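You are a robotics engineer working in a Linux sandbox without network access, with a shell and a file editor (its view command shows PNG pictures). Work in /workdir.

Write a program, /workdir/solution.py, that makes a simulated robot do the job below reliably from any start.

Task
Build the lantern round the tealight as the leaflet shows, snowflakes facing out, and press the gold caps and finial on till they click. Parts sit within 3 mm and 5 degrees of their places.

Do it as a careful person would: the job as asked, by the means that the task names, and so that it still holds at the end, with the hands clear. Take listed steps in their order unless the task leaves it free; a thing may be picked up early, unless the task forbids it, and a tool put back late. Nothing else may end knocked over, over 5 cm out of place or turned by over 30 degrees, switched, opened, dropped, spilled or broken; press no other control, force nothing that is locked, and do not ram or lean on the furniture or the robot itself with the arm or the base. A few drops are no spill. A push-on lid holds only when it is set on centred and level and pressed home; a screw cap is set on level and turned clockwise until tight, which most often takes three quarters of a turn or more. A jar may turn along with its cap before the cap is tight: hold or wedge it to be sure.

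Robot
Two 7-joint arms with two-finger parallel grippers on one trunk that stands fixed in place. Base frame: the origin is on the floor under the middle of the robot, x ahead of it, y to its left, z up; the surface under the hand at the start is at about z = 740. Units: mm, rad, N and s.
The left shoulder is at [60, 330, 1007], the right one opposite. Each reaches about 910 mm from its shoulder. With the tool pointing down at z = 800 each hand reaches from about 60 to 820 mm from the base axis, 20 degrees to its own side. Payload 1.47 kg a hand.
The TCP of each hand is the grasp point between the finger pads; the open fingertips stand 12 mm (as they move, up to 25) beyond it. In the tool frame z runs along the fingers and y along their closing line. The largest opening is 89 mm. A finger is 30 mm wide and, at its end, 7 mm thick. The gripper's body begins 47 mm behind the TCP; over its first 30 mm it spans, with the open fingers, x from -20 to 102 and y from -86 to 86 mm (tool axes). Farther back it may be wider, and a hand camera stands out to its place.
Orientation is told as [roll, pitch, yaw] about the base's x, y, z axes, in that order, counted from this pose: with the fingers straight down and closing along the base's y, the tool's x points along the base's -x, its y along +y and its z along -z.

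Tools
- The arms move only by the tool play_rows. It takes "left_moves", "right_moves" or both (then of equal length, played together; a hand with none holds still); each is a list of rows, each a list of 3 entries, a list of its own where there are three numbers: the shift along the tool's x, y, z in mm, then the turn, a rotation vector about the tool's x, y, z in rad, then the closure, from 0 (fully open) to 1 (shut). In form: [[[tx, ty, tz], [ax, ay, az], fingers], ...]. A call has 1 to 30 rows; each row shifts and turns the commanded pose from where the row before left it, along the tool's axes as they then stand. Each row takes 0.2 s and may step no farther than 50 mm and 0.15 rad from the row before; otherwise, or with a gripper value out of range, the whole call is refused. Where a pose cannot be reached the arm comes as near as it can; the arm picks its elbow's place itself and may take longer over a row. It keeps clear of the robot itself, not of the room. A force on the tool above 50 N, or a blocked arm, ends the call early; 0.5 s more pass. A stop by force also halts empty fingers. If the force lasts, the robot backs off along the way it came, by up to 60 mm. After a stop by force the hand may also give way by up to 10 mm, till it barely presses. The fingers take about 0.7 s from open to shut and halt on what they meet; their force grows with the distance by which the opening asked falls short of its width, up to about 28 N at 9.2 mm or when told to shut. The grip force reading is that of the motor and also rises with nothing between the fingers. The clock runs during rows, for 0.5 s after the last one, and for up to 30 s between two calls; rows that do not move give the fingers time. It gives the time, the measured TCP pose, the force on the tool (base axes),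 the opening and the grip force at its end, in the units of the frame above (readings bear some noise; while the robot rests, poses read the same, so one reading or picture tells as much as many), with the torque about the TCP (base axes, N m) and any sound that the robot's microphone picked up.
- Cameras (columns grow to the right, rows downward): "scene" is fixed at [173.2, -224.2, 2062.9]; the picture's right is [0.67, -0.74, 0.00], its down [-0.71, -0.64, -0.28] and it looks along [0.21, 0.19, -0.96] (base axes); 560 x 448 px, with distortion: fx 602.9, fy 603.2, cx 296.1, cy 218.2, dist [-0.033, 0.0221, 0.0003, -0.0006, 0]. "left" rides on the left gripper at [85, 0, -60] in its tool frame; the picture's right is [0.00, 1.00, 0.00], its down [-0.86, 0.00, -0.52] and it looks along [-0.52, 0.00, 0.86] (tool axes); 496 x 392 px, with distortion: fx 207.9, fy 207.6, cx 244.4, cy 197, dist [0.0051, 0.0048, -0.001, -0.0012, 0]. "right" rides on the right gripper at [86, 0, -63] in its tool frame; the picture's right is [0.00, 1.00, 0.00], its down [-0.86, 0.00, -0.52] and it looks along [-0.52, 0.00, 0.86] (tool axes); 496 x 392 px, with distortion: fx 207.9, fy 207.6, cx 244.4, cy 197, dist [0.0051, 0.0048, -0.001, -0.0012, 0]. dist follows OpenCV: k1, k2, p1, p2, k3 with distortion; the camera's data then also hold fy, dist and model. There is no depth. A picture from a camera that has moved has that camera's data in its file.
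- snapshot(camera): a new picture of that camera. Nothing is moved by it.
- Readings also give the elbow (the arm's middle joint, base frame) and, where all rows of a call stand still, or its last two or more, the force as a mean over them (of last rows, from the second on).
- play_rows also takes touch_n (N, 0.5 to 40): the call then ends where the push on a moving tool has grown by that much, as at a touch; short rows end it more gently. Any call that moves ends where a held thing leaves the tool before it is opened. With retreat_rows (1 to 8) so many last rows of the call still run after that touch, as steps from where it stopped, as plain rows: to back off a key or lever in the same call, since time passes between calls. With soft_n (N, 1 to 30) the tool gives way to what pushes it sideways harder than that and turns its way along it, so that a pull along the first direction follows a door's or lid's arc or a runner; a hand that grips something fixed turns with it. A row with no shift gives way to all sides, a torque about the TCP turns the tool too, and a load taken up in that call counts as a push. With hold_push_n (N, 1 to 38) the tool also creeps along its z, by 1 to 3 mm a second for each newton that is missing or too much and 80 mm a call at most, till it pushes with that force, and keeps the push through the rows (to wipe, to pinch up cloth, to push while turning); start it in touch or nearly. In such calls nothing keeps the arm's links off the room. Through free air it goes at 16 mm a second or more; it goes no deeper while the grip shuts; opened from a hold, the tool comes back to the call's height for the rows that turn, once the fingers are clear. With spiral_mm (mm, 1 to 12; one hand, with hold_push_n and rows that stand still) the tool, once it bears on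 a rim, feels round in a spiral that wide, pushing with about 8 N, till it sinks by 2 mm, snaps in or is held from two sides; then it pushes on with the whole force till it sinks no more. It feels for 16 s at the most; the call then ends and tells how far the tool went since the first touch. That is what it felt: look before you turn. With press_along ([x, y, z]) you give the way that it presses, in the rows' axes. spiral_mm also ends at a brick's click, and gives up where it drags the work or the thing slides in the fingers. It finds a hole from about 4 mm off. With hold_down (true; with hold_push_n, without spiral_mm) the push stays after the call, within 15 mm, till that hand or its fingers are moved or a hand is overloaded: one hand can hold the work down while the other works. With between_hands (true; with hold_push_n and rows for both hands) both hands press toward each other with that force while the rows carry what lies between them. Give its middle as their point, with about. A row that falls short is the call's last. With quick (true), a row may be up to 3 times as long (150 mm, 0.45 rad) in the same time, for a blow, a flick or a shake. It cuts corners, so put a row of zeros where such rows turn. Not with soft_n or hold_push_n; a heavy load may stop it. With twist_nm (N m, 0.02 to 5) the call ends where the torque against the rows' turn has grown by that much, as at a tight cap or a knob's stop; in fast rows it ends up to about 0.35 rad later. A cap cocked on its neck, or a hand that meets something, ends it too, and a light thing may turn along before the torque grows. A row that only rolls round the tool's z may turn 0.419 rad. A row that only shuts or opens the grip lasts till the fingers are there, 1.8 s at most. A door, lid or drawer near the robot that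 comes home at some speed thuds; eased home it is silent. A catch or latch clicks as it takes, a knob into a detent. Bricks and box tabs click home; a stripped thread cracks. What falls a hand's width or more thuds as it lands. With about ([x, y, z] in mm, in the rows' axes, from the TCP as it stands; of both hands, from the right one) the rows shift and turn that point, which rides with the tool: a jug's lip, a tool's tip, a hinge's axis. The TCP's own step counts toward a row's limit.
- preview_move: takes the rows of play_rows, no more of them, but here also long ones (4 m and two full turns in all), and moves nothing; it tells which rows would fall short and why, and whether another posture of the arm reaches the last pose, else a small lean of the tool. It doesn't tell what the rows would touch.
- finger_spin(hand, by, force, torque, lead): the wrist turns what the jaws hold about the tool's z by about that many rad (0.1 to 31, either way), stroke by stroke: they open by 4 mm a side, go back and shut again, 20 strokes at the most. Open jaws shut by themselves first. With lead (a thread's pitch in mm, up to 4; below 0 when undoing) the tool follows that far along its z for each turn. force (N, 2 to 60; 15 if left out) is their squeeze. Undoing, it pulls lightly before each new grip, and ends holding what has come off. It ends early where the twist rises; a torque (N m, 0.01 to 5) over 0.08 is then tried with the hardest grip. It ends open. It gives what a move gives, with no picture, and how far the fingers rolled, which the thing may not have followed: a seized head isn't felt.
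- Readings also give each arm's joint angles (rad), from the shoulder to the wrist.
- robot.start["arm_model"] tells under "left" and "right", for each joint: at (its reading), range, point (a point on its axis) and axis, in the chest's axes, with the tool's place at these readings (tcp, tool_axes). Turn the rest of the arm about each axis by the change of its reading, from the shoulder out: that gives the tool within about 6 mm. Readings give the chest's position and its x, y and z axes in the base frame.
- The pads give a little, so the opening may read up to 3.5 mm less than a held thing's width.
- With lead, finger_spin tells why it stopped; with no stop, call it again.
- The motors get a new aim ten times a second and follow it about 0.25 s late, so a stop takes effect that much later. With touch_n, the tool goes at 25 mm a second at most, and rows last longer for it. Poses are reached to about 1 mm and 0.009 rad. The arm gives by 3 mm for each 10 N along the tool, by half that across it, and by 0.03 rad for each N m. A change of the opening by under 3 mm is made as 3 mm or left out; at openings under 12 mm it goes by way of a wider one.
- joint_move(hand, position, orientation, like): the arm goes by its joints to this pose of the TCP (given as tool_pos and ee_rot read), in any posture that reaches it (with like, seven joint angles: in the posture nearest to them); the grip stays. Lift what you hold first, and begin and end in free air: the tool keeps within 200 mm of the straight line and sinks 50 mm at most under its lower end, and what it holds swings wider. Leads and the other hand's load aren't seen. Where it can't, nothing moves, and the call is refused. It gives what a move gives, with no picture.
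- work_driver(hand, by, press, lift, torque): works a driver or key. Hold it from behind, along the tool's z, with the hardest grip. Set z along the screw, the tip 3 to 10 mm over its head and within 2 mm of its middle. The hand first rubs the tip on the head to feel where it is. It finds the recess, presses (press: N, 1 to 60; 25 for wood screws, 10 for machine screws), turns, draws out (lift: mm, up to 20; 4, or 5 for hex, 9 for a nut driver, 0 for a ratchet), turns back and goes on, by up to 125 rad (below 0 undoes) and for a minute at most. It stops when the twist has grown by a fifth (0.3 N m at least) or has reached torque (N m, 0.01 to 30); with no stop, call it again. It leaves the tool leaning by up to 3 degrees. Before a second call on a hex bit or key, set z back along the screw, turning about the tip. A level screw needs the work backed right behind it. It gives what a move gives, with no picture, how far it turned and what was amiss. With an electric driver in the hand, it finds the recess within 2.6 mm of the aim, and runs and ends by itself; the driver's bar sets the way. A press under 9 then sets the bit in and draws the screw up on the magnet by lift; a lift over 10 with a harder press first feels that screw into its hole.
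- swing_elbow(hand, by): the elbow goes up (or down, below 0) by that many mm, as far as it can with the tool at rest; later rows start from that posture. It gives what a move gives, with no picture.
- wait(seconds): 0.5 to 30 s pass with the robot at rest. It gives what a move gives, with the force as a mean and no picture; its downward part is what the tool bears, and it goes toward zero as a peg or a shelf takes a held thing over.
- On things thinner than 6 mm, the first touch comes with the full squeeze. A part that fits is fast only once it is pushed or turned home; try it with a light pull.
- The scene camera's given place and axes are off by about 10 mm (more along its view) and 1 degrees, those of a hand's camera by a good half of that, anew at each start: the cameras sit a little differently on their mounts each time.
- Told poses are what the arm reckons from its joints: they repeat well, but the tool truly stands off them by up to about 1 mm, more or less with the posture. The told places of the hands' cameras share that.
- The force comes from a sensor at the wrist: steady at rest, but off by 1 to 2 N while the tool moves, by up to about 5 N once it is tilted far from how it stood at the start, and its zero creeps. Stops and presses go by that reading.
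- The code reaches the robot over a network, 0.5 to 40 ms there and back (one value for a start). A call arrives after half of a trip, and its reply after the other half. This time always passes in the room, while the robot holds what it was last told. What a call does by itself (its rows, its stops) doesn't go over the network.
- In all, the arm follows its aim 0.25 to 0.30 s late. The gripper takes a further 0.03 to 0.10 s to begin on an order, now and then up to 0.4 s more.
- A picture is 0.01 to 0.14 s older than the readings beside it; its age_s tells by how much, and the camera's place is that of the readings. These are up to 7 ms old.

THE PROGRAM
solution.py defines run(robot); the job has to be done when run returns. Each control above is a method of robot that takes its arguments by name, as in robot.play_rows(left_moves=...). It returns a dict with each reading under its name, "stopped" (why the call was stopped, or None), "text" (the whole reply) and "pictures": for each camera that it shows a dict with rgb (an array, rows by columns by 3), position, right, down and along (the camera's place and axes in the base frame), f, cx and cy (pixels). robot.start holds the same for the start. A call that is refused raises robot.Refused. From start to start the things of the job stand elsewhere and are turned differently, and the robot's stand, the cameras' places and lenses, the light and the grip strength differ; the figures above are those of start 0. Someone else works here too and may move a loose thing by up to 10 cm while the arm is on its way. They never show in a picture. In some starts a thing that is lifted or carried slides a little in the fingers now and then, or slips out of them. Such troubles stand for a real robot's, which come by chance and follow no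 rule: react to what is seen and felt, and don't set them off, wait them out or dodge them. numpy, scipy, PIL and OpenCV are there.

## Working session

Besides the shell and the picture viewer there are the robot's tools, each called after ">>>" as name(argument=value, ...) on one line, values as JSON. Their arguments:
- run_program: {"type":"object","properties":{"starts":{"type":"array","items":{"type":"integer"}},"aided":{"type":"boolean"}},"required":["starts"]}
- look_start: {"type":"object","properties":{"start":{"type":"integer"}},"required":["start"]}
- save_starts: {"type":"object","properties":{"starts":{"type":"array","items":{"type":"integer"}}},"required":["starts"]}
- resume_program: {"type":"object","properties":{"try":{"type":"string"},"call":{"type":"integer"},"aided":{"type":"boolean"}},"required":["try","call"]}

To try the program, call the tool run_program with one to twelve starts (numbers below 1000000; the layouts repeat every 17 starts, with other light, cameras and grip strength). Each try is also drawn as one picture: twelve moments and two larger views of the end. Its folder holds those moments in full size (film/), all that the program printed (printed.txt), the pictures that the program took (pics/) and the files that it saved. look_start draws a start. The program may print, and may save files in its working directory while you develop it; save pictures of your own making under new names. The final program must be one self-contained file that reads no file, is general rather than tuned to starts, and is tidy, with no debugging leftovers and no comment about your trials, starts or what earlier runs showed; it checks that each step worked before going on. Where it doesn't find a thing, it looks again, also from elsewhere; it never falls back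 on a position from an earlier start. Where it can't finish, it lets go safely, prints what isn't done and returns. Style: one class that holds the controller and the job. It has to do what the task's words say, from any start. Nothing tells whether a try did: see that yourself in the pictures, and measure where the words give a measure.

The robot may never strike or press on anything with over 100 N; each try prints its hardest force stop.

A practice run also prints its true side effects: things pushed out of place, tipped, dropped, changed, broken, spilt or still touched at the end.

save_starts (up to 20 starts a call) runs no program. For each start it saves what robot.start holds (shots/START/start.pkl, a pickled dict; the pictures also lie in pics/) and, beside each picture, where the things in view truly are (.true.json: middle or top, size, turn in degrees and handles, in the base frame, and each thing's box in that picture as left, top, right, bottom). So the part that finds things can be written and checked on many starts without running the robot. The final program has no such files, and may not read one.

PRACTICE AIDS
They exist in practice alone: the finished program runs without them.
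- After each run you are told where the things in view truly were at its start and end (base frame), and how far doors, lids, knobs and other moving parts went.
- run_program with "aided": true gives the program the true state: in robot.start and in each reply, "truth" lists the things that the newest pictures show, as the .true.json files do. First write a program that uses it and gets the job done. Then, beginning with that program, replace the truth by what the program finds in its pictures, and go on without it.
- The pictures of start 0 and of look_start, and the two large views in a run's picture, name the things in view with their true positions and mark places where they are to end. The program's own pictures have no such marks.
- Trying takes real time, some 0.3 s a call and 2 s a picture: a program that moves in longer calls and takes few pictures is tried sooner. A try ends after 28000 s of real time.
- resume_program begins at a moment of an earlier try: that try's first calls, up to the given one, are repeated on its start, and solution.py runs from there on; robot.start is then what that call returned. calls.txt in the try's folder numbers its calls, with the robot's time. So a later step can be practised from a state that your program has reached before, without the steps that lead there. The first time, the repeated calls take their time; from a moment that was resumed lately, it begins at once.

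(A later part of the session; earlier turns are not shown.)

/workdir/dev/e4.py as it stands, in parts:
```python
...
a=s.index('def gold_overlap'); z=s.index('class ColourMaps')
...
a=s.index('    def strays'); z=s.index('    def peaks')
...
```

```bash
cd /workdir; cat src/00_head.py src/60_control.py src/70_seeing.py
```

```text
"""Builds the snowflake lantern round its tealight with two arms.

Lengths are in mm, angles in rad and forces in N. A pose is a 4 x 4 matrix, and
so is a box: its columns are its three half edges and its middle.
"""
from contextlib import suppress
from itertools import product
from types import SimpleNamespace as Record

import cv2
import numpy as np
from numpy.linalg import inv, norm
from scipy.ndimage import gaussian_filter, gaussian_filter1d
from scipy.sparse.csgraph import dijkstra
from scipy.spatial import ConvexHull
from scipy.spatial.transform import Rotation

TABLE_HEIGHT = 740.0
MAT_THICKNESS = 8.0
MAT_HALF = (170.0, 340.0)
LEAFLET_LEAN = 0.52
ELBOW_ROOM = 720.0                          # how far to either side the arms may go
FAR = 690.0                                 # a base beyond this has its far wall barely in reach
WIDEST = 88.8                               # opening of a gripper
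SPARE = 14.0                                # how much wider than a part the fingers come in
BACK = 50.0                                 # how far they come in along a straight line
LIFT = 30.0                                 # how far a part is first lifted straight up
HOVER = 18.0                                # how far over its entry a part is looked at
CELL = 2.5                                  # grid of the colour maps
HIDDEN, OTHER, BLUE, WOOD, GOLD, GREEN, GREY, LIGHT = range(8)
EYE = np.eye(4)
DOWN = np.diag([-1.0, 1.0, -1.0, 1.0])      # the tool at roll, pitch and yaw of zero


class Trouble(Exception):
    """A step did not work out."""


class LanternBuilder:
    """The controller and the job."""

    def __init__(self, robot):
        self.robot = robot
        self.state = robot.start
        self.hands = [self.make_hand(name) for name in ("left", "right")]
        self.parts = []
        self.base = None
        self.mat = None
        self.clutter = []
        self.last_seen = None
        self.clicks = 0
        self.failed_grasps = []
        self.pairs = {}
        self.chance = np.random.default_rng(0)
        self.holders = np.zeros((0, 4, 4))
        self.furnish([box((250, 1000), 700, (TABLE_HEIGHT, TABLE_HEIGHT + 160))])

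    def furnish(self, boxes, height=TABLE_HEIGHT):
        """Sets what the arms keep clear of: the table, the robot's stand, the room's sides and these boxes."""
        stand = [pose(hand.arm.points[0]) @ box(90, 90, (-400, -100)) for hand in self.hands]
        sides = [box(1300, (y, 2 * y), 2000) for y in both(ELBOW_ROOM)]
        self.furniture = np.array([box((150, 1300), 900, (height - 60, height))] + stand + sides + boxes)

    def make_hand(self, name):
        hand = Record(name=name, arm=make_arm(self.state["arm_model"][name], self.state),
                      part=None, hold=None, width=None)
        hand.rest = pose((290, 440 * np.sign(hand.arm.points[0, 1]), 1090)) @ yawed(np.pi) @ DOWN
        hand.parked = arm_boxes(hand.arm, postures(hand.arm, hand.rest[None])[0], hand_boxes(WIDEST))[0]
        hand.aim = self.tool(hand)
        hand.closure = max(0.0, 1 - self.reading(hand, "grip_width") / WIDEST)
        picture = self.state["pictures"][name]
        camera = pose(picture["position"])
        camera[:3, :3] = Rotation.from_matrix(
            np.transpose([picture[axis] for axis in ("right", "down", "along")])).as_matrix()
        hand.camera = link(inv(camera) @ hand.aim, 8.0, 0.015)
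        return hand

    # ------------------------------------------------------------ readings and surroundings

    def reading(self, hand, name):
        return np.array(self.state[f"{hand.name}_{name}"], float)

    def tool(self, hand):
        turn = Rotation.from_euler("xyz", self.reading(hand, "ee_rot")).as_rotvec()
        return pose(self.reading(hand, "tool_pos"), turn) @ DOWN

    def other(self, hand):
        return self.hands[hand is self.hands[0]]

    def carried(self, hand, load=True):
        """Boxes of a hand and of what it holds, in its tool frame."""
        boxes = hand_boxes(float(self.reading(hand, "grip_width")))
        return np.concatenate([boxes, hand.hold @ hand.part.kind.boxes]) if hand.part and load else boxes

    def body(self, hand, load=True):
        """Boxes of an arm as it stands."""
        joints = self.reading(hand, "joint angles")[None]
        return arm_boxes(hand.arm, joints, self.carried(hand, load))[0]

    def things(self, without=(), furniture=True):
        """Boxes of the furniture and of the parts that no hand holds."""
        left_out = [id(part) for part in (*without, *(hand.part for hand in self.hands))]
        boxes = [part.pose @ part.kind.boxes for part in self.parts if id(part) not in left_out]
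        return np.concatenate([self.furniture[:len(self.furniture) * furniture], self.holders] + boxes)

    # ------------------------------------------------------------ moving

    def move(self, hand, path, stride=45.0, **guard):
        """Goes through poses along straight lines; tells whether nothing stopped it.

        Rows are relative, so the hand's aim is kept in step with what the readings tell.
        """
        poses = [hand.aim]
        for goal in path:
            distance, angle = apart(poses[-1], goal)
            poses += list(between(poses[-1], goal, int(max(distance / stride, angle / 0.145)) + 1))
        steps = inv(poses[:-1]) @ poses[1:]
        rows = [[step[:3, 3].tolist(), turn_of(step).tolist(), hand.closure] for step in steps]
        for at in range(0, len(rows), 30):
            self.state = self.robot.play_rows(**{f"{hand.name}_moves": rows[at:at + 30]}, **guard)
            self.clicks += "snap" in str(self.state.get("heard"))
            if self.state["stopped"]:
                hand.aim = self.tool(hand)
                if "as was asked" in self.state["stopped"]:
                    line = np.concatenate([between(a, b, 12) for a, b in zip(poses, poses[1:])])
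                    hand.aim = line[apart(hand.aim, line)[0].argmin()]
                self.check_grip(hand)
                return False
        hand.aim, miss = path[-1], inv(path[-1]) @ self.tool(hand)
        if norm(miss[:3, 3]) < 6 and norm(self.reading(hand, "wrist_force")) < 6:
            trust = min(0.9, 0.45 + norm(steps[:, :3, 3], axis=1).sum() / 200)
            hand.aim = hand.aim @ pose(trust * miss[:3, 3], trust * turn_of(miss))
        self.check_grip(hand)
        return True

    def check_grip(self, hand):
        """Raises Trouble if a part has left the fingers."""
        part = hand.part
        if part and self.reading(hand, "grip_width") < max(0.5 * hand.width, 0.7):
            self.lose(part)
            if self.set_fingers(hand, 0) > 0.7:
                self.last_seen = self.let_go(hand)
            raise Trouble(f"the {part.kind.name} slipped out of the fingers")

    def set_fingers(self, hand, opening):
        hand.closure = float(np.clip(1 - opening / WIDEST, 0, 1))
        self.move(hand, [hand.aim] * 2)
        return float(self.reading(hand, "grip_width"))

    def settle(self, hand, goal, point=np.zeros(3), within=0.45):
        """Aims at a pose again till a point of the tool reads where that pose has it."""
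        for _ in range(4):
            error = apply(goal, point) - apply(self.tool(hand), point)
            if norm(error * (1, 1, 0.4)) < within:
                break
            self.move(hand, [goal])

    def leg(self, hand, first, second, carried, fixed):
        """Tool poses along a straight line in joint space, if that keeps clear of things."""
        count = int(abs(second - first) @ (700, 600, 500, 600, 300, 350, 130) / 14) + 2
        joints = np.linspace(first, second, count)
        boxes = arm_boxes(hand.arm, joints, carried)
        gaps = clearance(boxes, fixed)
        tools = forward(hand.arm, joints)[0]
        distance, angle = apart(tools[:-1], tools[1:])
        way = np.r_[0, np.cumsum(np.maximum(distance, angle * 300))]
        needed = np.minimum(gaps[0] + 0.1 * way, gaps[-1] + 0.1 * (way[-1] - way)) - 1.0
        if (gaps < np.minimum(needed, 12)).any():
            return None
        marks = np.linspace(0, way[-1], int(way[-1] / 41) + 2)[1:]
        shares = np.interp(marks, way, np.linspace(0, 1, count))[:, None]
        return list(forward(hand.arm, first + shares * (second - first))[0])

    def way_out(self, hand, tool, carried, fixed):
        """Tool poses along a straight line from a narrow place toward free air."""
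        steps, ways = np.arange(0, 150, 10), []
        for line in (up(steps) @ tool, tool @ up(-steps)):
            gaps = clearance(line[:, None] @ carried, fixed, 13)
            passable = np.isfinite(postures(hand.arm, line)[1]) & (gaps > min(gaps[0] - 1, 3))
            last = np.where(np.cumprod(passable), gaps.round(), -np.inf).argmax()
            ways.append((-gaps[last].round(), last, list(line[:last + 1])))
        return min(ways, key=lambda way: way[:2])[2]

    def route(self, hand, goal):
        """Tool poses from here to the goal, with as much room as can be had for a part to slide in the fingers."""
        carried = self.carried(hand)
        for sag in (12, 6) if hand.part else ():
            with suppress(Trouble):
                lower = inv(goal) @ up(-sag) @ goal @ hand.hold @ hand.part.kind.boxes
                return self.find_way(hand, goal, np.concatenate([carried, lower]))
        return self.find_way(hand, goal, carried)

    def find_way(self, hand, goal, carried):
        """Tool poses from here to the goal, by way of higher and nearer ones where needed."""
        fixed = np.concatenate([self.things(), grown(self.body(self.other(hand)), 10)])
        shoulder = hand.arm.points[0]
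        leaving, arriving = (self.way_out(hand, end, carried, fixed) for end in (hand.aim, goal))
        stops = [leaving[-1], arriving[-1]]
        for end in stops[:2]:
            inward = unit((shoulder - end[:3, 3]) * (1, 1, 0))
            stops += [pose(inward * nearer + (0, 0, higher)) @ end for higher, nearer in
                      ((35, 0), (70, 0), (130, 0), (40, 25), (90, 40), (170, 70), (230, 140))]
            stops += [end @ up(-70), up(60) @ end @ up(-90)]
        stops += [pose((380, y * np.sign(shoulder[1]), 1100)) @ yawed(yaw) @ DOWN
                  for y in (100, 350) for yaw in (np.pi - 1.5, np.pi, np.pi + 1.5)]
        joints, strain = postures(hand.arm, np.array(stops))
        now = self.reading(hand, "joint angles")
        if not np.isfinite(strain[1]):
            raise Trouble(f"a pose is out of the {hand.name} arm's reach")
        if apart(forward(hand.arm, joints[:1])[0][0], stops[0])[0] > 1:
            joints[0] = now
        joints[0, 6] += 2 * np.pi * np.round((now[6] - joints[0, 6]) / (2 * np.pi))
        gaps = clearance(arm_boxes(hand.arm, joints, carried), fixed)
        usable = (np.arange(len(stops)) < 2) | (np.isfinite(strain) & (gaps > 8))
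        joints = joints[usable]
        lengths = norm((joints[:, None] - joints) * (6, 6, 4, 5, 3, 3, 2), axis=2) + 0.6
        if hand.part:
            lengths += 8 * ~self.on_mat(np.array(stops)[usable, :3, 3], -20)
        legs = {}
        while True:
            before = dijkstra(lengths, indices=0, return_predecessors=True)[1]
            if before[1] < 0:
                raise Trouble(f"no clear way for the {hand.name} arm")
            path, at = [], 1
            while at:
                pair = before[at], at
                if pair not in legs:
                    legs[pair] = self.leg(hand, joints[pair[0]], joints[at], carried, fixed)
                if legs[pair] is None:
                    lengths[pair] = np.inf
                    break
                path, at = legs[pair] + legs[pair][-1:] + path, pair[0]
            else:
                return leaving[1:] + path[:-1] + arriving[::-1]

    def travel(self, hand, goal):
        """Goes to a pose through free air."""
        for _ in range(3):
            self.raise_elbow(hand)
            try:
                path = self.route(hand, goal)
            except Trouble:
                if not self.park(self.other(hand)):
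                    raise
                path = self.route(hand, goal)
            if not self.move(hand, path + [goal]):
                raise Trouble(f"the {hand.name} arm was stopped: {self.state['stopped']}")
            distance, angle = apart(self.tool(hand), goal)
            if distance < 6 and angle < 0.04:
                return
            hand.aim = self.tool(hand)
        raise Trouble(f"the {hand.name} arm does not get to its pose")

    def raise_elbow(self, hand):
        """Brings the elbow back on top, as the planned postures have it."""
        joints = postures(hand.arm, hand.aim[None])[0]
        sunk = forward(hand.arm, joints)[1][0, 3, 2] - self.reading(hand, "elbow")[2]
        if sunk > 12 and clearance(self.body(hand)[None], self.things())[0] > 10:
            self.state = self.robot.swing_elbow(hand=hand.name, by=float(sunk) + 20)

    def park(self, hand):
        """Takes an empty hand out of the way, after the other if that hems it in; tells whether it had to move."""
        if hand.part or apart(hand.aim, hand.rest)[0] < 10:
            return False
        try:
            path = self.route(hand, hand.rest)
        except Trouble:
            other = self.other(hand)
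            self.move(other, self.route(other, other.rest))
            path = self.route(hand, hand.rest)
        self.move(hand, path)
        return True

    def make_room(self, hand, tools):
        """Parks the other hand if it is near where this one is going to work."""
        tools = np.concatenate([tools, tools @ up(-BACK)])
        boxes = arm_boxes(hand.arm, postures(hand.arm, tools)[0], self.carried(hand))
        if clearance(boxes, self.body(self.other(hand)), 40).min() < 35:
            self.park(self.other(hand))

    # ------------------------------------------------------------ seeing

    def look(self, hand):
        """Takes a picture with a hand's camera."""
        picture = self.robot.snapshot(camera=hand.name)["pictures"][hand.name]
        tool, opening = self.tool(hand), float(self.reading(hand, "grip_width"))
        near = np.concatenate([grown(finger_boxes(opening), 1.5), [box((-27, 35), 55, (-120, -46))]])
        return Record(
            image=(picture["rgb"] / np.float32(255)) ** np.float32(2.2), hand=hand, opening=opening,
            focal=np.array([picture["f"], picture.get("fy", picture["f"])]),
            centre=np.array([picture["cx"], picture["cy"]]), distortion=picture.get("dist", [0] * 5),
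            bodies=np.concatenate([tool @ near, self.body(self.other(hand), load=False)]),
            loads=[(each.part, self.tool(each) @ each.hold @ each.part.kind.boxes) for each in self.hands if each.part],
            tool=tool, colours=None)

    def sight(self, view, shape, chain, without=()):
        """A shape to be fitted in a view, with all that may hide it."""
        loads = [boxes for part, boxes in view.loads if id(part) not in map(id, without)]
        covers = np.concatenate([view.bodies, self.things(without, furniture=False)] + loads)
        return Record(view=view, shape=shape, chain=chain, covers=chained(world_chain(view)) @ covers)

    def viewpoints(self, hand, target, distances, pitches=(-0.3, 0.0, 0.25, 0.5)):
        """Tool poses from which a hand's camera faces a point, with their joints and costs."""
        turns = np.array([yawed(yaw) @ pose(turn=(roll, 0, 0)) @ pitched(pitch) @ DOWN
                          for yaw in np.arange(16) * np.pi / 8
                          for pitch in pitches for roll in (0, -0.35, 0.35)])
        aims = apply(inv(hand.camera.pose), np.outer(distances, (0, -0.2, 0.98)))
        tools = (pose(target) @ turns[:, None] @ pose(-aims)).reshape(-1, 4, 4)
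        joints, strain = postures(hand.arm, tools)
        tools, joints, strain = (values[strain < 4] for values in (tools, joints, strain))
        gaps = clearance(arm_boxes(hand.arm, joints, self.carried(hand)), self.things(), 30)
        return tools[gaps > 25], joints[gaps > 25], strain[gaps > 25]

    def survey(self, hand, shift=0):
        """Pictures of a hand's half of the table from high up."""
        side, views = np.sign(hand.arm.points[0, 1]), []
        self.park(self.other(hand))
        for x, y, turn in ((440, 90, -1), (600, 250, -1), (600, 150, 1), (450, 370, 1)):
            goal = pose((x - shift, (y + shift) * side, 1085)) @ yawed(-turn * side * np.pi / 2) @ DOWN
            with suppress(Trouble):
                self.travel(hand, goal)
                views.append(self.look(hand))
        return views

    def circle(self, hand, target, distances, count):
        """Pictures of a point with the hand turned as differently as its arm allows."""
        tools, joints, strain = self.viewpoints(hand, target, distances)
        if len(tools) < count:
            return []
        eyes = (tools @ inv(hand.camera.pose))[:, :3, 3]
        lines = beam(eyes, target + 28 * unit(eyes - target), 4)
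        hidden = clearance(lines[:, None], self.things(furniture=False), 1) < 0
        cost = 0.15 * strain + norm(tools[:, :3, 3] - target, axis=1) / 400 + 0.7 * hidden
        chosen = [cost.argmin()]
        while len(chosen) < count:
            novelty = np.min([apart(tools[i], tools)[1] for i in chosen], 0)
            chosen.append((cost - np.minimum(novelty, 1.3)).argmin())
        chosen.sort(key=lambda i: -joints[i, 6] * np.sign(self.reading(hand, "joint angles")[6]))
        self.make_room(hand, tools[chosen])
        views = []
        for i in chosen:
            with suppress(Trouble):
                self.travel(hand, tools[i])
                views.append(self.look(hand))
        return views

    def refine(self, part, views, shift, turn, reaches=(6, 4, 3, 2, 2)):
        """Fits a part that no hand holds to the views; returns the sights."""
        middle = pose(apply(part.pose, part.kind.middle))
        chain = [link(middle, shift, turn), link(inv(middle) @ part.pose)]
        sights = [self.sight(view, part.kind.shape, world_chain(view, 0.5 * (len(views) > 1)) + chain, [part])
                  for view in views]
        fit(sights, reaches)
        part.pose = chained(chain)
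        return sights
```

```bash
cd /workdir; grep -n "twist\|square\|turned" runs/044_start103/log.txt | cut -c1-220; echo; tail -n 25 runs/044_start111/log.txt | cut -c1-200; echo; grep -n "felt\|width\|nudge\|TROUBLE\|short" runs/044_start93/log.txt | tail -n 40 | cut -c1-200
```

```text
184:375 square right 3.67 [ 0. -0. -1.] [ 1.  -0.1  0. ]
185:378 twist right [ 723.9 -131.5  764.8] 0.91 [(0.91, 0.8), (0.91, 1.2), (0.91, 0.5)]
186:378 square right 3.46 [ 0. -0. -1.] [ 1.  -0.1  0. ]
187:381 twist right [ 716.5 -223.2  764.8] 0.95 [(0.94, -0.0), (0.95, 0.3), (0.94, -0.4)]
188:381 square right 3.45 [ 0. -0. -1.] [ 1.  -0.1  0. ]
189:384 twist right [ 624.8 -215.9  764.8] 0.76 [(0.69, -6.8), (0.76, 6.6), (0.71, -7.6)]
193:391 turned 5.34 [ 2.2  1.7 -0.2]
194:396 twist right [ 624.8 -215.9  764.8] 0.50 [(0.5, -0.7), (0.47, 0.8), (0.48, -4.8)]
195:396 square right 3.43 [ 0. -0. -1.] [ 1.  -0.1  0. ]
196:399 twist right [ 632.1 -124.2  764.8] 0.48 [(0.48, 2.0), (0.47, 3.0), (0.45, -0.5)]
200:407 turned 0.34 [-0.3  0.   0. ]
201:412 twist right [ 632.1 -124.2  764.8] 0.74 [(0.45, -0.1), (0.43, 0.9), (0.74, -0.8)]

476 identify [ 809.9 -133.7  755.6] cap0/27:0.77 cap1/-10:0.76 cap1/-12:0.76 cap1/-13:0.76 cap1/-12:0.76 cap1/-11:0.76 cap1/-12:0.76 cap1/-11:0.76
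476 identify [ 809.9 -133.7  755.6] cap0/1:0.77 cap1/13:0.77 cap0/19:0.77 cap1/-12:0.76 cap1/-12:0.76 cap1/-10:0.76 cap1/-12:0.76 cap1/-11:0.76
476 identify [ 809.9 -133.7  755.6] cap0/20:0.77 cap0/21:0.77 cap1/-5:0.76 cap1/-18:0.76 cap1/-19:0.76 cap1/-10:0.76 cap1/-10:0.76 cap1/-10:0.76
476 TROUBLE a cap cannot be taken hold of where it is seen
484 identify [ 628.5 -165.1  879.5] cap0/-114:0.06
484 identify [ 628.5 -164.1  881.2] cap0/77:0.08
484 identify [ 628.3 -164.6  889.2] cap0/-65:0.10
484 at seat cap 0.06 [-0.2 -0.6  1.2] [0.08, 0.1]
490 identify [ 810.1 -133.7  756. ] cap1/-82:0.68 cap90/-159:0.55 cap179/-132:0.54 cap113/-76:0.53 cap90/-39:0.53 cap112/-91:0.52 cap90/-39:0.52 cap90/134:0.51
490 identify [ 810.1 -133.6  755.9] cap1/-83:0.68 cap1/-83:0.68 cap1/-81:0.68 cap1/-71:0.68 cap1/-71:0.68 cap1/-80:0.67 cap1/-80:0.67 cap1/-80:0.67
490 identify [ 810.1 -133.6  755.9] cap1/-80:0.68 cap1/-80:0.68 cap1/-74:0.68 cap1/-81:0.68 cap1/-80:0.68 cap1/-78:0.68 cap1/-74:0.68 cap1/-81:0.67
490 identify [ 810.  -133.7  756. ] cap1/-74:0.68 cap1/-83:0.68 cap1/-78:0.68 cap1/-74:0.68 cap1/-87:0.68 cap1/-81:0.68 cap1/-79:0.67 cap1/-81:0.67
490 identify [ 810.1 -133.6  755.9] cap1/-84:0.68 cap1/-84:0.68 cap1/-87:0.68 cap1/-87:0.68 cap1/-80:0.67 cap1/-80:0.67 cap1/-80:0.67 cap1/-80:0.67
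490 TROUBLE a cap cannot be taken hold of where it is seen
498 identify [ 628.7 -165.5  878.1] cap0/33:0.10
498 identify [ 628.2 -165.   884.9] cap0/80:0.10
498 identify [ 628.9 -165.   887. ] cap0/90:0.14
498 at seat cap 0.10 [ 0.1 -0.9 -0.1] [0.1, 0.14]
504 identify [ 809.9 -133.8  755.9] cap0/-23:0.67 cap180/-46:0.59 cap90/-38:0.54 cap90/-160:0.53 cap90/-38:0.53 cap112/-78:0.53 cap112/-60:0.51 cap113/-124:0.49
504 identify [ 809.9 -133.7  755.7] cap1/-18:0.67 cap1/-18:0.67 cap1/-19:0.67 cap1/-19:0.67 cap1/-19:0.67 cap1/-19:0.67 cap1/-19:0.67 cap1/-19:0.67
504 identify [ 809.9 -133.7  755.7] cap1/-16:0.67 cap1/-17:0.67 cap1/-20:0.67 cap1/-20:0.67 cap1/-19:0.67 cap1/-25:0.67 cap1/-21:0.66 cap1/-20:0.66
504 identify [ 809.9 -133.7  755.7] cap1/-18:0.67 cap1/-18:0.67 cap1/-19:0.67 cap1/-19:0.67 cap1/-18:0.67 cap1/-22:0.67 cap1/-18:0.67 cap1/-18:0.66
504 identify [ 809.9 -133.7  755.7] cap1/-22:0.67 cap1/-21:0.67 cap1/-20:0.67 cap1/-19:0.67 cap1/-18:0.67 cap1/-18:0.67 cap1/-18:0.67 cap1/-9:0.67
504 TROUBLE a cap cannot be taken hold of where it is seen
505 END t1069 real1543

25:86 width 5.20
31:101 width 36.70
47:129 width 18.00
57:145 width 18.00
67:161 width 18.00
77:177 width 18.00
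104:203 width 2.00
114:223 width 2.00
124:248 width 2.00
134:271 width 2.00
136:276 TROUBLE the panel slipped out of the fingers
153:301 felt 3.15
154:302 width 28.40
155:304 TROUBLE the panel was not where it had been seen
168:320 nudge left -3.91 [585.6  49.7 760.9] [-24.7 -24.7   0. ] [-0.2 -0.2 -1. ]
169:326 TROUBLE a panel cannot be taken hold of where it is seen
182:342 nudge left -6.35 [581.7  36.6 758.3] [-78.5  32.5   0. ] [-0.1 -0.3 -1. ]
183:349 TROUBLE a panel cannot be taken hold of where it is seen
196:365 nudge right -3.64 [562.   50.7 759. ] [-124.7   51.7    0. ] [ 0.5 -0.2 -0.8]
197:373 TROUBLE a panel cannot be taken hold of where it is seen
213:398 felt 3.01
214:399 width 0.00
215:401 TROUBLE the panel was not where it had been seen
231:426 felt 3.09
232:427 width 0.00
233:429 TROUBLE the panel was not where it had been seen
250:455 felt 2.20
251:456 width 0.00
252:458 TROUBLE the panel was not where it had been seen
268:483 felt 2.61
269:484 width 0.00
270:486 TROUBLE the panel was not where it had been seen
```

```bash
cd /workdir; head -n 3 runs/044_start93/trace.txt | cut -c1-260; awk '$1>=392 && $1<=401' runs/044_start93/trace.txt | cut -c1-260; echo; sed -n 204,215p runs/044_start93/log.txt | cut -c1-200; echo; grep -n "felt" -A1 runs/033*/log.txt runs/03[78]_start71/log.txt | cut -c1-100; cat src/30_arm.py | sed -n 1,60p
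```

```text
1 t5.6 play_rows left 24 {} [290.8, 440.2, 1089.9] F[-0.2, 0.4, 0.1] w88.7  
2 t6.9 swing_elbow right 0 {'hand': 'right', 'by': 45.723204187574765} [411.4, -211.7, 1093.3] F[0.0, 0.3, 0.1] w88.7  
3 t10.3 play_rows right 14 {} [440.6, -90.5, 1084.7] F[-0.1, 0.3, 0.1] w88.7  
392 t860.0 play_rows right 2 {} [289.2, -440.6, 1088.1] F[0.5, 0.1, -0.3] w88.7  
393 t865.6 play_rows right 25 {} [519.9, 50.7, 814.6] F[0.5, 0.1, -0.5] w88.7  
394 snap right
395 t868.5 play_rows right 11 {'touch_n': 5} [518.7, 52.2, 765.3] F[0.6, 0.2, -0.1] w88.7  
396 snap right
397 t871.1 play_rows right 11 {'touch_n': 3} [519.2, 52.3, 760.1] F[0.3, 0.4, 0.1] w88.7 stopped in row 10 (right hand): the force on the tool changed by as much as was asked; the commanded pose now lies on the row's line, as far along as the tool got 
398 t871.9 play_rows right 1 {} [519.0, 52.1, 762.0] F[0.4, 0.0, -0.3] w88.7  
399 t874.2 play_rows right 2 {} [522.5, 55.2, 773.9] F[0.9, 0.6, 12.7] w0.0  
400 t876.2 play_rows right 2 {} [522.4, 55.1, 773.7] F[0.4, 0.1, -0.1] w88.7  
401 t879.0 play_rows right 11 {'touch_n': 8} [518.8, 52.6, 814.5] F[0.5, 0.0, -0.5] w88.7  

390 identify [518.9  51.7 748.3] pan90/168:1.09 pan90/168:1.09
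390 identify [518.9  51.7 748.3] pan90/168:1.09 pan90/168:1.09 pan86/75:0.25
390 identify [518.9  51.7 748.3] pan90/168:1.09 pan90/168:1.09 pan90/168:1.09 pan90/168:1.09 pan90/168:1.09 pan90/168:1.09 pan90/168:1.09 pan90/168:1.09
390 identify [518.9  51.7 748.3] pan90/168:1.09 pan90/168:1.09 pan90/168:1.09 pan90/168:1.09 pan90/168:1.09 pan90/168:1.09 pan90/168:1.09 pan90/168:1.09
390 identify [518.9  51.7 748.3] pan90/168:1.09 pan90/168:1.09 pan86/75:0.24
390 green 2.67
390 choice panel right 18.74 [470.   62.3 748.1] z [ 0. -0. -1.] detour
394 sight panel right 0.84 90 0.53
396 sight panel right 0.78 87 0.60
398 felt 3.01
399 width 0.00
401 TROUBLE the panel was not where it had been seen

runs/033_start47/log.txt:37:220 felt 3.67
runs/033_start47/log.txt-38-221 width 80.00
--
runs/033_start47/log.txt:117:321 felt 2.21
runs/033_start47/log.txt-118-322 width 80.00
--
runs/033_start47/log.txt:161:405 felt 4.43
runs/033_start47/log.txt-162-406 width 80.00
--
runs/037_start71/log.txt:191:334 felt 2.56
runs/037_start71/log.txt-192-335 width 80.10
--
runs/038_start71/log.txt:5:334 felt 2.20
runs/038_start71/log.txt-6-335 width 80.10

# ---------------------------------------------------------------- arm and gripper

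def fingertip(opening):
    """How far the fingertips stand beyond the TCP; they swing on links 55 mm long."""
    return np.sqrt(55.0 ** 2 - (opening / 2 - 8.9) ** 2) - 30.0


def finger_boxes(opening):
    tip, half = fingertip(opening), opening / 2
    knuckle_y = np.interp(opening, (0, 18, 38, WIDEST), (52, 60, 68, 86))
    knuckle_z = np.interp(opening, (0, 18, 38, WIDEST), (-40, -42, -48, -68))
    boxes = [box(8, knuckle_y, (-80, knuckle_z + 10), 2)]
    for side in (-1, 1):
        pad = side * half, side * (half + 7)
        boxes += [box(15, pad, (tip - 39, tip - 2)),
                  box(13, pad, (tip - 39, tip)),
                  box(11, (side * half, side * (half + 13)), (tip - 40, tip - 10)),
                  box(15, (side * half, side * (half + 19)), (-50, tip - 36)),
                  box(8, (side * half, side * (knuckle_y + half + 19) / 2),
                      (-60, (knuckle_z + tip - 20) / 2))]
    return np.array(boxes)


def hand_boxes(opening):
    """Fingers, body, camera and wrist in the tool frame, the larger pieces with a margin."""
    body = [box((-27, 33), 55, (-80, -47), 3), box((-33, 35), 55, (-120, -80), 3),
            box((-39, 38), 55, (-165, -120), 5), box((-59, -30), 19, (-123, -79), 5),
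            box((68, 113), 22, (-103, -55), 7), box((30, 105), 16, (-135, -85), 7),
            box(45, 45, (-295, -165), 8)]
    return np.concatenate([finger_boxes(opening), body])


def make_arm(model, start):
    """An arm's joints as twists in the base frame."""
    chest = pose(start["chest position"])
    chest[:3, :3] = np.transpose(start["chest axes"])
    points = apply(chest, np.array(model["point"], float))
    axes = unit(np.array(model["axis"], float) @ chest[:3, :3].T)
    twists = np.zeros((7, 4, 4))
    twists[:, :3, :3] = np.cross(axes[:, None], -np.eye(3))
    twists[:, :3, 3] = np.cross(points, axes)
    tool = pose(model["tcp"], Rotation.from_matrix(np.transpose(model["tool_axes"])).as_rotvec())
    low, high = np.transpose(model["range"])
    return Record(at=np.array(model["at"]), points=points, axes=axes, twists=twists,
                  tool=chest @ tool, low=low, high=high)


def forward(arm, joints):
    """Tool poses, and the joints' points and axes, for rows of joint angles."""
    angle = (joints - arm.at)[..., None, None]
    frames = EYE + np.sin(angle) * arm.twists + (1 - np.cos(angle)) * (arm.twists @ arm.twists)
    for i in range(1, 7):
        frames[:, i] = frames[:, i - 1] @ frames[:, i]
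    points = (frames[..., :3, :3] @ arm.points[..., None])[..., 0] + frames[..., :3, 3]
    axes = (frames[..., :3, :3] @ arm.axes[..., None])[..., 0]
    return frames[:, 6] @ arm.tool, points, axes


def postures(arm, tools):
```

```bash
cd /workdir; sed -n 1,22p runs/044_start111/log.txt | cut -c1-200; echo; sed -n 1,24p runs/044_start94/log.txt | cut -c1-200; cat dev/devlib.py
```

```text
50 base [ 710.1 -119.8  748.3] 14 0.88
50 found crown frame [ 755.2 -279.8  756.3] 1.83 0.90 0.90
50 found roof [ 755.9 -411.3  747.8] 1.51 0.75 0.75
50 found tealight [648.8  33.3 747.5] 2.44 0.86 0.86
50 found post [555.   15.1 748.3] 1.45 0.86 0.86
50 found post [555.   70.4 748.1] 1.32 0.79 0.79
50 found post [555.  180.1 748. ] 1.20 0.70 0.70
50 found post [555.  126.1 748.2] 1.15 0.64 0.64
50 found panel [779.5  40.9 747.8] 1.60 0.68 0.68
50 found panel [688.7 154.6 747.9] 1.53 0.69 0.69
50 found panel [778.3 155.  747.4] 1.52 0.76 0.76
50 found panel [689.3  40.8 748.6] 1.43 0.63 0.63
50 green 7.33
50 green 3.11
50 green 4.74
50 green 4.89
56 identify [ 644.4 -264.6  757.6] fin90/55:0.80 fin90/56:0.80 fin107/55:0.73 fin108/47:0.70 fin90/-160:0.63 cap114/-77:0.61 fin107/-118:0.61 cap91/-66:0.60
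62 identify [ 810.3 -134.   755.9] cap0/-178:0.70 cap179/1:0.58 cap113/-81:0.57 cap113/-71:0.55 cap90/-161:0.55 cap112/-110:0.54 cap90/-161:0.54 cap113/143:0.50
62 identify [ 810.3 -134.   755.9] cap0/-131:0.71 cap0/-160:0.70 cap0/-160:0.70 cap0/-160:0.70 cap0/-163:0.70 cap0/-163:0.70 cap0/-163:0.70 cap0/-167:0.70
62 identify [ 810.3 -134.   755.9] cap0/-130:0.71 cap0/-135:0.71 cap0/-145:0.71 cap0/-145:0.71 cap0/-144:0.71 cap0/-171:0.71 cap0/-165:0.71 cap0/-169:0.71
62 identify [ 810.3 -134.   755.9] cap0/-132:0.71 cap0/-144:0.71 cap0/-171:0.71 cap0/-131:0.71 cap0/-144:0.71 cap0/-157:0.71 cap0/-160:0.71 cap0/-158:0.71
62 identify [ 810.3 -134.   755.9] cap0/-161:0.71 cap0/-145:0.71 cap0/-145:0.71 cap0/-145:0.71 cap0/-161:0.71 cap0/-161:0.71 cap0/-159:0.71 cap0/-160:0.70

51 base [ 709.8 -119.7  748.1] 14 0.90
51 found crown frame [ 754.6 -279.9  756.1] 1.84 0.92 0.92
51 found roof [ 755.3 -411.3  747.6] 1.52 0.75 0.75
51 found tealight [648.7  33.7 747.4] 2.31 0.81 0.81
51 found post [554.7  15.5 748.3] 1.50 0.88 0.88
51 found post [554.8  70.7 748.1] 1.32 0.78 0.78
51 found post [554.6 125.2 748. ] 1.20 0.67 0.67
51 found post [554.3 179.9 747.9] 1.18 0.71 0.71
51 found panel [687.9 154.8 747.6] 1.59 0.75 0.75
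51 found panel [779.3  40.5 747.6] 1.57 0.70 0.70
51 found panel [689.   40.7 747.9] 1.51 0.71 0.71
51 found panel [778.2 155.  747.4] 1.50 0.75 0.75
51 green 2.52
51 green 7.93
51 green 4.81
51 green 4.30
57 identify [ 644.6 -264.5  757.7] fin91/55:0.80 fin91/55:0.79 cap113/70:0.69 cap113/39:0.68 cap90/52:0.66 cap113/-69:0.65 cap90/-4:0.64 cap90/-25:0.64
63 identify [ 810.4 -133.8  755.8] cap0/-14:0.72 cap180/53:0.61 cap112/-110:0.60 cap113/-79:0.58 cap90/-156:0.56 cap112/-76:0.56 cap112/173:0.56 cap113/-157:0.55
63 identify [ 810.4 -133.7  755.8] cap0/-29:0.72 cap0/-29:0.72 cap0/-12:0.72 cap0/-14:0.72 cap0/-34:0.72 cap0/-33:0.72 cap0/-32:0.72 cap0/-29:0.72
63 identify [ 810.4 -133.7  755.7] cap0/-29:0.72 cap0/11:0.72 cap0/19:0.72 cap0/-21:0.72 cap0/-6:0.72 cap0/20:0.72 cap0/-2:0.72 cap0/-7:0.72
63 identify [ 810.4 -133.8  755.8] cap0/-5:0.73 cap0/-27:0.72 cap0/-31:0.72 cap0/15:0.72 cap0/2:0.72 cap0/-24:0.72 cap0/-9:0.72 cap0/5:0.72
63 identify [ 810.4 -133.7  755.8] cap0/-28:0.72 cap0/-28:0.72 cap0/-32:0.72 cap0/-31:0.72 cap0/2:0.72 cap0/-5:0.72 cap0/-6:0.72 cap0/2:0.72
70 identify [ 509.  -401.9  756.1] cap1/34:0.79 cap112/-86:0.67 cap112/155:0.64 cap90/-23:0.64 cap91/154:0.64 cap91/-116:0.64 cap180/-179:0.64 cap91/0:0.63
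70 identify [ 509.  -402.   756.2] cap1/60:0.79 cap1/59:0.78 cap1/59:0.78 cap1/59:0.78 cap179/-156:0.68 cap179/-153:0.68 cap71/-29:0.67 cap71/-29:0.67

import pickle,os,time as _time,traceback
np.set_printoptions(precision=1,suppress=True,linewidth=200)
_KINDS={k.name:k for k in (MAT,BASE,TEALIGHT,POST,PANEL,FRAME,CAP,ROOF,FINIAL)}
class _P(pickle.Pickler):
    def persistent_id(s,o):
        if isinstance(o,Record) and any(o is k for k in _KINDS.values()): return o.name
class _U(pickle.Unpickler):
    def persistent_load(s,p): return _KINDS[p]
class Proxy:
    def __init__(s,r,b): s.r=r; s.b=b; s.n=0; s.start=r.start; s.Refused=r.Refused; s.f=open('trace.txt','w')
    def __getattr__(s,name):
        fn=getattr(s.r,name)
        def call(**k):
            s.n+=1; r=fn(**k); s.last=r; s.b.note(r)
            h='left' if 'left_moves' in k or k.get('hand')=='left' else 'right'
            extra={a:v for a,v in k.items() if not a.endswith('_moves')}
            if name=='snapshot': s.f.write(f"{s.n} snap {k['camera']}\n")
            elif h+'_tool_pos' in r:
                s.f.write(f"{s.n} t{r['time']:.1f} {name} {h} {len(k.get(h+'_moves',[]))} {extra} {r[h+'_tool_pos']} F{r[h+'_wrist_force']} w{r[h+'_grip_width']} {r['stopped'] or ''} {r.get('sound') or ''}\n")
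            s.f.flush(); return r
        return call
def _drawn(sights,half=75,sc=2,tag=''):
    v=sights[0].view; U=[];S=[]
    for s in sights:
        T=chained(s.chain); sh=outline(v,s.shape,T,s.covers)
        U.append(project(v,apply(T,s.shape.points[sh]))); sup=getattr(s,'support',[])
        S.append(sup if len(sup)==len(sh) else np.full(len(sh),2))
    s=sights[0]; P=project(v,apply(chained(s.chain),s.shape.points)); c=(P.min(0)+P.max(0))/2
    half=int(np.clip((P.max(0)-P.min(0)).max()*0.5+25,50,190)); sc=300/(2*half)
    c=np.clip(np.round(c),0,[495,391]).astype(int); U=np.vstack(U); S=np.hstack(S)
    im=np.pad((255*v.image.clip(0,1)**(0.75/2.2)).astype(np.uint8),((half,half),(half,half),(0,0)))[c[1]:c[1]+2*half,c[0]:c[0]+2*half]
    im=cv2.resize(im,(300,300),interpolation=cv2.INTER_CUBIC)
    for u,ok in zip((U-c+half+0.5)*sc-0.5,S):
        if abs(u).max()<999: cv2.circle(im,tuple(np.round(u*16).astype(int).tolist()),12,[(255,0,0),(0,255,0),(255,255,0)][int(ok)],-1,cv2.LINE_AA,4)
    cv2.putText(im,str(tag),(4,14),0,0.45,(255,255,0),1)
    return im
class Dev(LanternBuilder):
    def __init__(s,r):
        s.truth={}; s.logf=open('log.txt','w'); s.t0=_time.time(); s.k=0
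        for d in ('ck','ov','vw'): os.makedirs(d,exist_ok=True)
        p=Proxy(r,s)
        if r.start['time']>0:
            d=_U(open(open('/workdir/dev/resume.txt').read().strip(),'rb')).load()
            p.n=d.pop('calls'); s.__dict__.update(d); s.robot=p; s.state=r.start; s.resumed=True
        else:
            super().__init__(p); s.note(r.start); s.resumed=False
    def note(s,r):
        for t in r.get('truth') or []:
            s.truth[(t['name'],)+tuple(np.round(np.array(t['centre'])/12))]=t
    def dump(s):
        d={k:v for k,v in s.__dict__.items() if k not in('robot','logf','t0','resumed')}; d['calls']=s.robot.n
        d['state']={k:v for k,v in s.state.items() if k!='pictures'}
        return d
    def checkpoint(s,tag):
        _P(open(f'ck/{s.robot.n}.pkl','wb')).dump(s.dump()); s.log('== CK',tag,f"t{s.state['time']:.0f} real{_time.time()-s.t0:.0f}")
    def calibrate(s): return None if s.resumed else super().calibrate()
    def take_stock(s,views):
        if views: super().take_stock(views); s.checkpoint('stock')
    def pull_base(s):
        if s.loose(TEALIGHT): super().pull_base()
    def install(s,kind,seat): super().install(kind,seat); s.checkpoint(kind.name)
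    def look(s,hand):
        v=super().look(hand); v.n=s.robot.n; d=s.dump()
        d={k:x for k,x in d.items() if k not in('views','truth')}
        _P(open(f'vw/{v.n}.pkl','wb')).dump(dict(b=d,hand=hand.name,pic=s.robot.last['pictures'][hand.name],truth=s.robot.last.get('truth')))
        return v
    def log(s,*a,sights=None):
        s.logf.write(f'{s.robot.n} '+' '.join(f'{x:.2f}' if isinstance(x,float) else str(x) for x in a)+'\n'); s.logf.flush()
        if sights:
            for v in {id(x.view):x.view for x in sights}.values():
                s.k+=1; cv2.imwrite(f'ov/{v.n:04d}_{s.k}.png',_drawn([x for x in sights if x.view is v],tag=f'{v.n} {a[0]} {v.hand.name}')[...,::-1])
```

```bash
cd /workdir/dev; cat ov.py mv.py ck.py; ls ../runs/044_start93/ ../runs/044_start93/pics | head -30; ls ../runs/044_start93/ov | awk -F_ '$1>=390'| tr '\n' ' '
```

```text
import sys,glob,cv2,numpy as np
d=(glob.glob(f'/workdir/runs/{sys.argv[1]}') or sorted(glob.glob(f'/workdir/runs/{sys.argv[1]}*')))[-1]; a,b=int(sys.argv[2]),int(sys.argv[3]); cols=int(sys.argv[4]) if len(sys.argv)>4 else 4
ims=[cv2.imread(f) for f in sorted(glob.glob(d+'/ov/*.png')) if a<=int(f.split('/')[-1][:4])<=b]
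cols=min(cols,len(ims))
while len(ims)%cols: ims.append(ims[0]*0)
cv2.imwrite('/workdir/pics/a.png',np.vstack([np.hstack(ims[i:i+cols]) for i in range(0,len(ims),cols)])); print(len(ims))
# mv.py RUN a b [cols] [kind]: montage of the saved views in a call range (with unexplained colours of a kind tinted)
from ck import *
import sys
run,a,z=sys.argv[1],int(sys.argv[2]),int(sys.argv[3]); cols=int(sys.argv[4]) if len(sys.argv)>4 else 4
fs=[n for n in sorted(int(f.split('/')[-1][:-4]) for f in glob.glob(rundir(run)+'/vw/*.pkl')) if a<=n<=z]
ims=[]
for n in fs:
    b,v=vw(run,n); im=(255*(v.rgb/255)**0.8).astype(np.uint8)
    if len(sys.argv)>5:
        kind=G['_KINDS'][sys.argv[5]]; u=b.unexplained([v],kind)[0].colours
        im[np.isin(u,kind.colours)]=(255,0,255); im[u==HIDDEN]//=3
    cv2.putText(im,str(n),(4,18),0,0.6,(255,255,0),2); ims.append(cv2.resize(im,None,fx=.75,fy=.75,interpolation=cv2.INTER_AREA))
ims+=[ims[0]*0]*(-len(ims)%cols)
cv2.imwrite('/workdir/pics/a.png',np.vstack([np.hstack(ims[i:i+cols]) for i in range(0,len(ims),cols)])[...,::-1])
from data import *
import data
load('devlib.py','truth.py'); globals().update({k:v for k,v in G.items() if not k.startswith('__')})
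class NoRobot:
    n=0
    def snapshot(s,camera): return {'pictures':{camera:s.pic}}
def _mk(d):
    b=LanternBuilder.__new__(LanternBuilder); b.__dict__.update(d); b.robot=NoRobot(); b.log=lambda *a,**k:print(*a); return b
def rundir(run): return (glob.glob(f'/workdir/runs/{run}') or sorted(glob.glob(f'/workdir/runs/{run}*')))[-1]
def ck(run,n): return _mk(G['_U'](open(f'{rundir(run)}/ck/{n}.pkl','rb')).load())
def vw(run,n,b=None):
    d=G['_U'](open(f'{rundir(run)}/vw/{n}.pkl','rb')).load()
    if b is None: b=_mk(d['b'])
    keep=b.state; b.state=d['b']['state']; b.robot.pic=d['pic']; v=b.look(b.hands[d['hand']=='right']); v.rgb=d['pic']['rgb']; v.truth=d['truth']; v.n=n; b.state=keep
    return b,v
../runs/044_start93/:
calls.txt
ck
film
film.png
log.txt
ov
pics
printed.txt
solution.py
trace.txt
vw

../runs/044_start93/pics:
000_left.json
000_left.png
000_right.json
000_right.png
000_scene.json
000_scene.png
005_right.json
005_right.png
008_right.json
008_right.png
011_right.json
011_right.png
013_right.json
013_right.png
017_left.json
017_left.png
0390_329.png 0390_334.png 0390_340.png 0390_346.png 0390_352.png 0390_358.png 0394_361.png 0396_362.png 0404_363.png 0404_367.png 0404_371.png 0404_378.png 0406_364.png 0406_368.png 0406_372.png 0406_375.png 0406_384.png 0406_390.png 0406_396.png 0406_402.png 0406_408.png 0406_414.png 0408_365.png 0408_369.png 0408_373.png 0408_376.png 0408_383.png 0408_389.png 0408_395.png 0408_401.png 0408_407.png 0408_413.png 0410_366.png 0410_370.png 0410_374.png 0410_377.png 0412_379.png 0412_385.png 0412_391.png 0412_397.png 0412_403.png 0412_409.png 0414_381.png 0414_386.png 0414_392.png 0414_398.png 0414_404.png 0414_410.png 0416_382.png 0416_387.png 0416_393.png 0416_399.png 0416_405.png 0416_411.png 0418_380.png 0418_388.png 0418_394.png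 0418_400.png 0418_406.png 0418_412.png 0422_415.png 0424_416.png 0432_417.png 0432_421.png 0432_425.png 0432_430.png 0432_437.png 0432_443.png 0432_450.png 0432_456.png 0432_462.png 0432_468.png 0432_474.png 0434_418.png 0434_422.png 0434_426.png 0434_431.png 0436_419.png 0436_423.png 0436_427.png 0436_432.png 0439_420.png 0439_424.png 0439_428.png 0439_429.png 0439_438.png 0439_444.png 0439_449.png 0439_455.png 0439_461.png 0439_467.png 0439_473.png 0441_436.png 0441_441.png 0441_445.png 0441_451.png 0441_457.png 0441_463.png 0441_469.png 0443_433.png 0443_440.png 0443_446.png 0443_452.png 0443_458.png 0443_464.png 0443_470.png 0445_435.png 0445_442.png 0445_447.png 0445_453.png 0445_459.png 0445_465.png 0445_471.png 0447_434.png 0447_439.png 0447_448.png 0447_454.png 0447_460.png 0447_466.png 0447_472.png 0451_475.png 0453_476.png 0461_477.png 0461_481.png 0461_485.png 0461_492.png 0463_478.png 0463_482.png 0463_486.png 0463_490.png 0463_497.png 0463_504.png 0463_510.png 0463_516.png 0463_522.png 0463_528.png 0465_479.png 0465_483.png 0465_487.png 0465_491.png 0467_480.png 0467_484.png 0467_488.png 0467_489.png 0467_498.png 0467_503.png 0467_509.png 0467_515.png 0467_521.png 0467_527.png 0469_496.png 0469_499.png 0469_505.png 0469_511.png 0469_517.png 0469_523.png 0471_495.png 0471_500.png 0471_506.png 0471_512.png 0471_518.png 0471_524.png 0473_494.png 0473_501.png 0473_507.png 0473_513.png 0473_519.png 0473_525.png 0475_493.png 0475_502.png 0475_508.png 0475_514.png 0475_520.png 0475_526.png 0479_529.png 0481_530.png 
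```

```bash
cd /workdir/dev; python - <<'E'
import cv2,numpy as np,glob
d='/workdir/runs/044_start93/'
ims=[cv2.imread(glob.glob(d+f'ov/{n:04d}_*.png')[0]) for n in (394,396,422,424)]
top=np.hstack(ims)
raw=[cv2.resize(cv2.imread(d+f'pics/{n}_right.png'),(600,474)) for n in (396,424)]
cv2.imwrite('/workdir/pics/a.png',np.vstack([top,np.hstack(raw)]))
E
awk '($1>=420 && $1<=429)||($1>=452 && $1<=457)||($1>=480 && $1<=485)' ../runs/044_start93/trace.txt | cut -c1-150; echo; awk '($1>=216 && $1<=223)||($1>=318&&$1<=323)' ../runs/033_start47/trace.txt | cut -c1-150; grep -n "choice panel" ../runs/044_start93/log.txt | tail -n 5; grep "choice panel" ../runs/033_start47/log.txt
```

```text
420 t930.6 play_rows right 2 {} [289.6, -440.0, 1089.3] F[0.5, 0.1, -0.2] w88.7  
421 t937.1 play_rows right 29 {} [519.1, 53.1, 814.6] F[0.4, 0.1, -0.3] w88.7  
422 snap right
423 t939.9 play_rows right 11 {'touch_n': 5} [519.4, 51.9, 765.5] F[0.3, 0.1, -0.2] w88.7  
424 snap right
425 t942.3 play_rows right 10 {'touch_n': 3} [519.4, 51.7, 760.0] F[0.0, 0.0, 0.4] w88.7 stopped in row 9 (right hand): the force on the tool changed 
426 t943.1 play_rows right 1 {} [519.4, 51.9, 762.2] F[0.3, 0.4, -0.2] w88.7  
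427 t945.7 play_rows right 2 {} [523.6, 50.5, 773.6] F[-0.8, -5.3, 14.7] w0.0  
428 t948.1 play_rows right 2 {} [523.4, 50.3, 773.7] F[0.4, 0.0, 0.0] w88.7  
429 t951.0 play_rows right 11 {'touch_n': 8} [519.5, 51.1, 814.8] F[0.5, 0.5, 0.0] w88.7  
452 t1010.1 play_rows right 11 {'touch_n': 5} [485.1, 62.7, 764.3] F[-0.1, 0.1, 0.0] w88.7  
453 snap right
454 t1012.4 play_rows right 11 {'touch_n': 3} [485.1, 62.6, 760.0] F[-0.1, -0.7, 0.7] w88.7 stopped in row 8 (right hand): the force on the tool chang
455 t1013.2 play_rows right 1 {} [485.0, 62.8, 762.3] F[0.5, 0.2, -0.2] w88.7  
456 t1015.2 play_rows right 2 {} [488.9, 63.1, 773.3] F[-1.2, -4.5, 16.3] w0.0  
457 t1017.6 play_rows right 2 {} [488.6, 62.9, 773.4] F[0.2, 0.2, -0.4] w88.4  
480 t1080.2 play_rows right 11 {'touch_n': 5} [485.3, 62.9, 765.0] F[0.3, -0.2, -0.5] w88.4  
481 snap right
482 t1082.6 play_rows right 10 {'touch_n': 3} [485.9, 62.8, 760.3] F[0.4, 0.3, 0.1] w88.4 stopped in row 9 (right hand): the force on the tool changed
483 t1083.4 play_rows right 1 {} [485.6, 62.7, 762.2] F[0.2, 0.0, 0.0] w88.4  
484 t1085.2 play_rows right 2 {} [489.8, 64.4, 773.8] F[-1.6, -3.8, 15.4] w0.0  
485 t1087.2 play_rows right 2 {} [490.3, 64.7, 773.5] F[0.3, -0.3, -0.3] w88.7  

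216 t432.2 play_rows left 11 {'touch_n': 5} [522.7, -50.0, 765.8] F[0.2, 0.1, -0.1] w88.7  
217 snap left
218 t433.2 play_rows left 1 {} [522.2, -50.8, 767.0] F[0.6, 0.2, 0.0] w88.7  
219 t435.8 play_rows left 11 {'touch_n': 3} [522.5, -51.1, 760.8] F[0.1, 0.1, 0.1] w88.7 stopped in row 10 (left hand): the force on the tool changed 
220 t436.6 play_rows left 1 {} [522.2, -51.0, 763.0] F[0.1, -0.1, 0.0] w88.7  
221 t438.0 play_rows left 2 {} [522.5, -51.2, 764.5] F[0.1, -0.2, 2.5] w80.0  
222 t439.4 play_rows left 4 {} [522.9, -51.6, 793.8] F[-0.2, 0.3, -0.3] w80.0  
223 t442.6 play_rows left 12 {} [522.3, -187.1, 894.4] F[0.2, 0.3, 0.1] w80.0  
318 t645.7 play_rows left 11 {'touch_n': 5} [546.6, -258.9, 768.5] F[0.2, 0.1, -0.1] w88.7  
319 snap left
320 t647.8 play_rows left 10 {'touch_n': 3} [547.5, -260.3, 764.3] F[-0.1, 0.4, 0.6] w88.7 stopped in row 8 (left hand): the force on the tool changed
321 t648.6 play_rows left 1 {} [547.0, -259.1, 766.5] F[0.0, -0.2, 0.2] w88.7  
322 t650.0 play_rows left 2 {} [547.4, -259.6, 767.9] F[0.7, 0.1, 2.1] w80.0  
323 t651.4 play_rows left 4 {} [546.6, -259.4, 796.8] F[0.3, -0.1, 0.1] w80.0  
150:294 choice panel left 17.92 [532.5  74.3 764.3] z [ 0.  0. -1.] detour
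210:390 choice panel right 18.74 [470.   62.3 748.1] z [ 0. -0. -1.] detour
228:418 choice panel right 19.24 [470.6  63.7 748.2] z [ 0.  0. -1.] detour
247:447 choice panel right 22.02 [470.8  65.3 748.1] z [ 0. -0. -1.] detour
265:475 choice panel right 22.61 [569.5  45.2 748.2] z [-0.  0. -1.] detour
175 choice panel right 1.17 [639.1  40.3 749.3] z [ 0. -0. -1.] 
210 choice panel left 20.54 [511.8 -59.5 749.2] z [ 0. -0. -1.] detour
253 choice panel left 3.14 [638.5 155.5 748.9] z [ 0.  -0.6 -0.8] 
264 choice panel left 2.89 [728.4 155.8 748.5] z [ 0.  -0.6 -0.8] 
276 choice panel left 2.87 [728.8  40.2 748.8] z [ 0.  -0.6 -0.8] 
312 choice panel left 20.57 [ 518.5 -207.9  749.4] z [ 0.1 -0.2 -1. ] detour
355 choice panel left 1.50 [640.  154.9 748.6] z [-0.   0.2 -1. ] 
397 choice panel right 19.68 [ 511.8 -241.3  749. ] z [ 0. -0. -1.] detour
435 choice panel left 1.27 [730.5 155.2 748.8] z [ 0.  -0.4 -0.9] [ WARN:0@0.026] global loadsave.cpp:275 findDecoder imread_('/workdir/runs/044_start93/pics/396_right.png'): can't open/read file: check file path/integrity
Traceback (most recent call last):
  File "<stdin>", line 5, in <module>
cv2.error: OpenCV(4.12.0) /io/opencv/modules/imgproc/src/resize.cpp:4208: error: (-215:Assertion failed) !ssize.empty() in function 'resize'
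```

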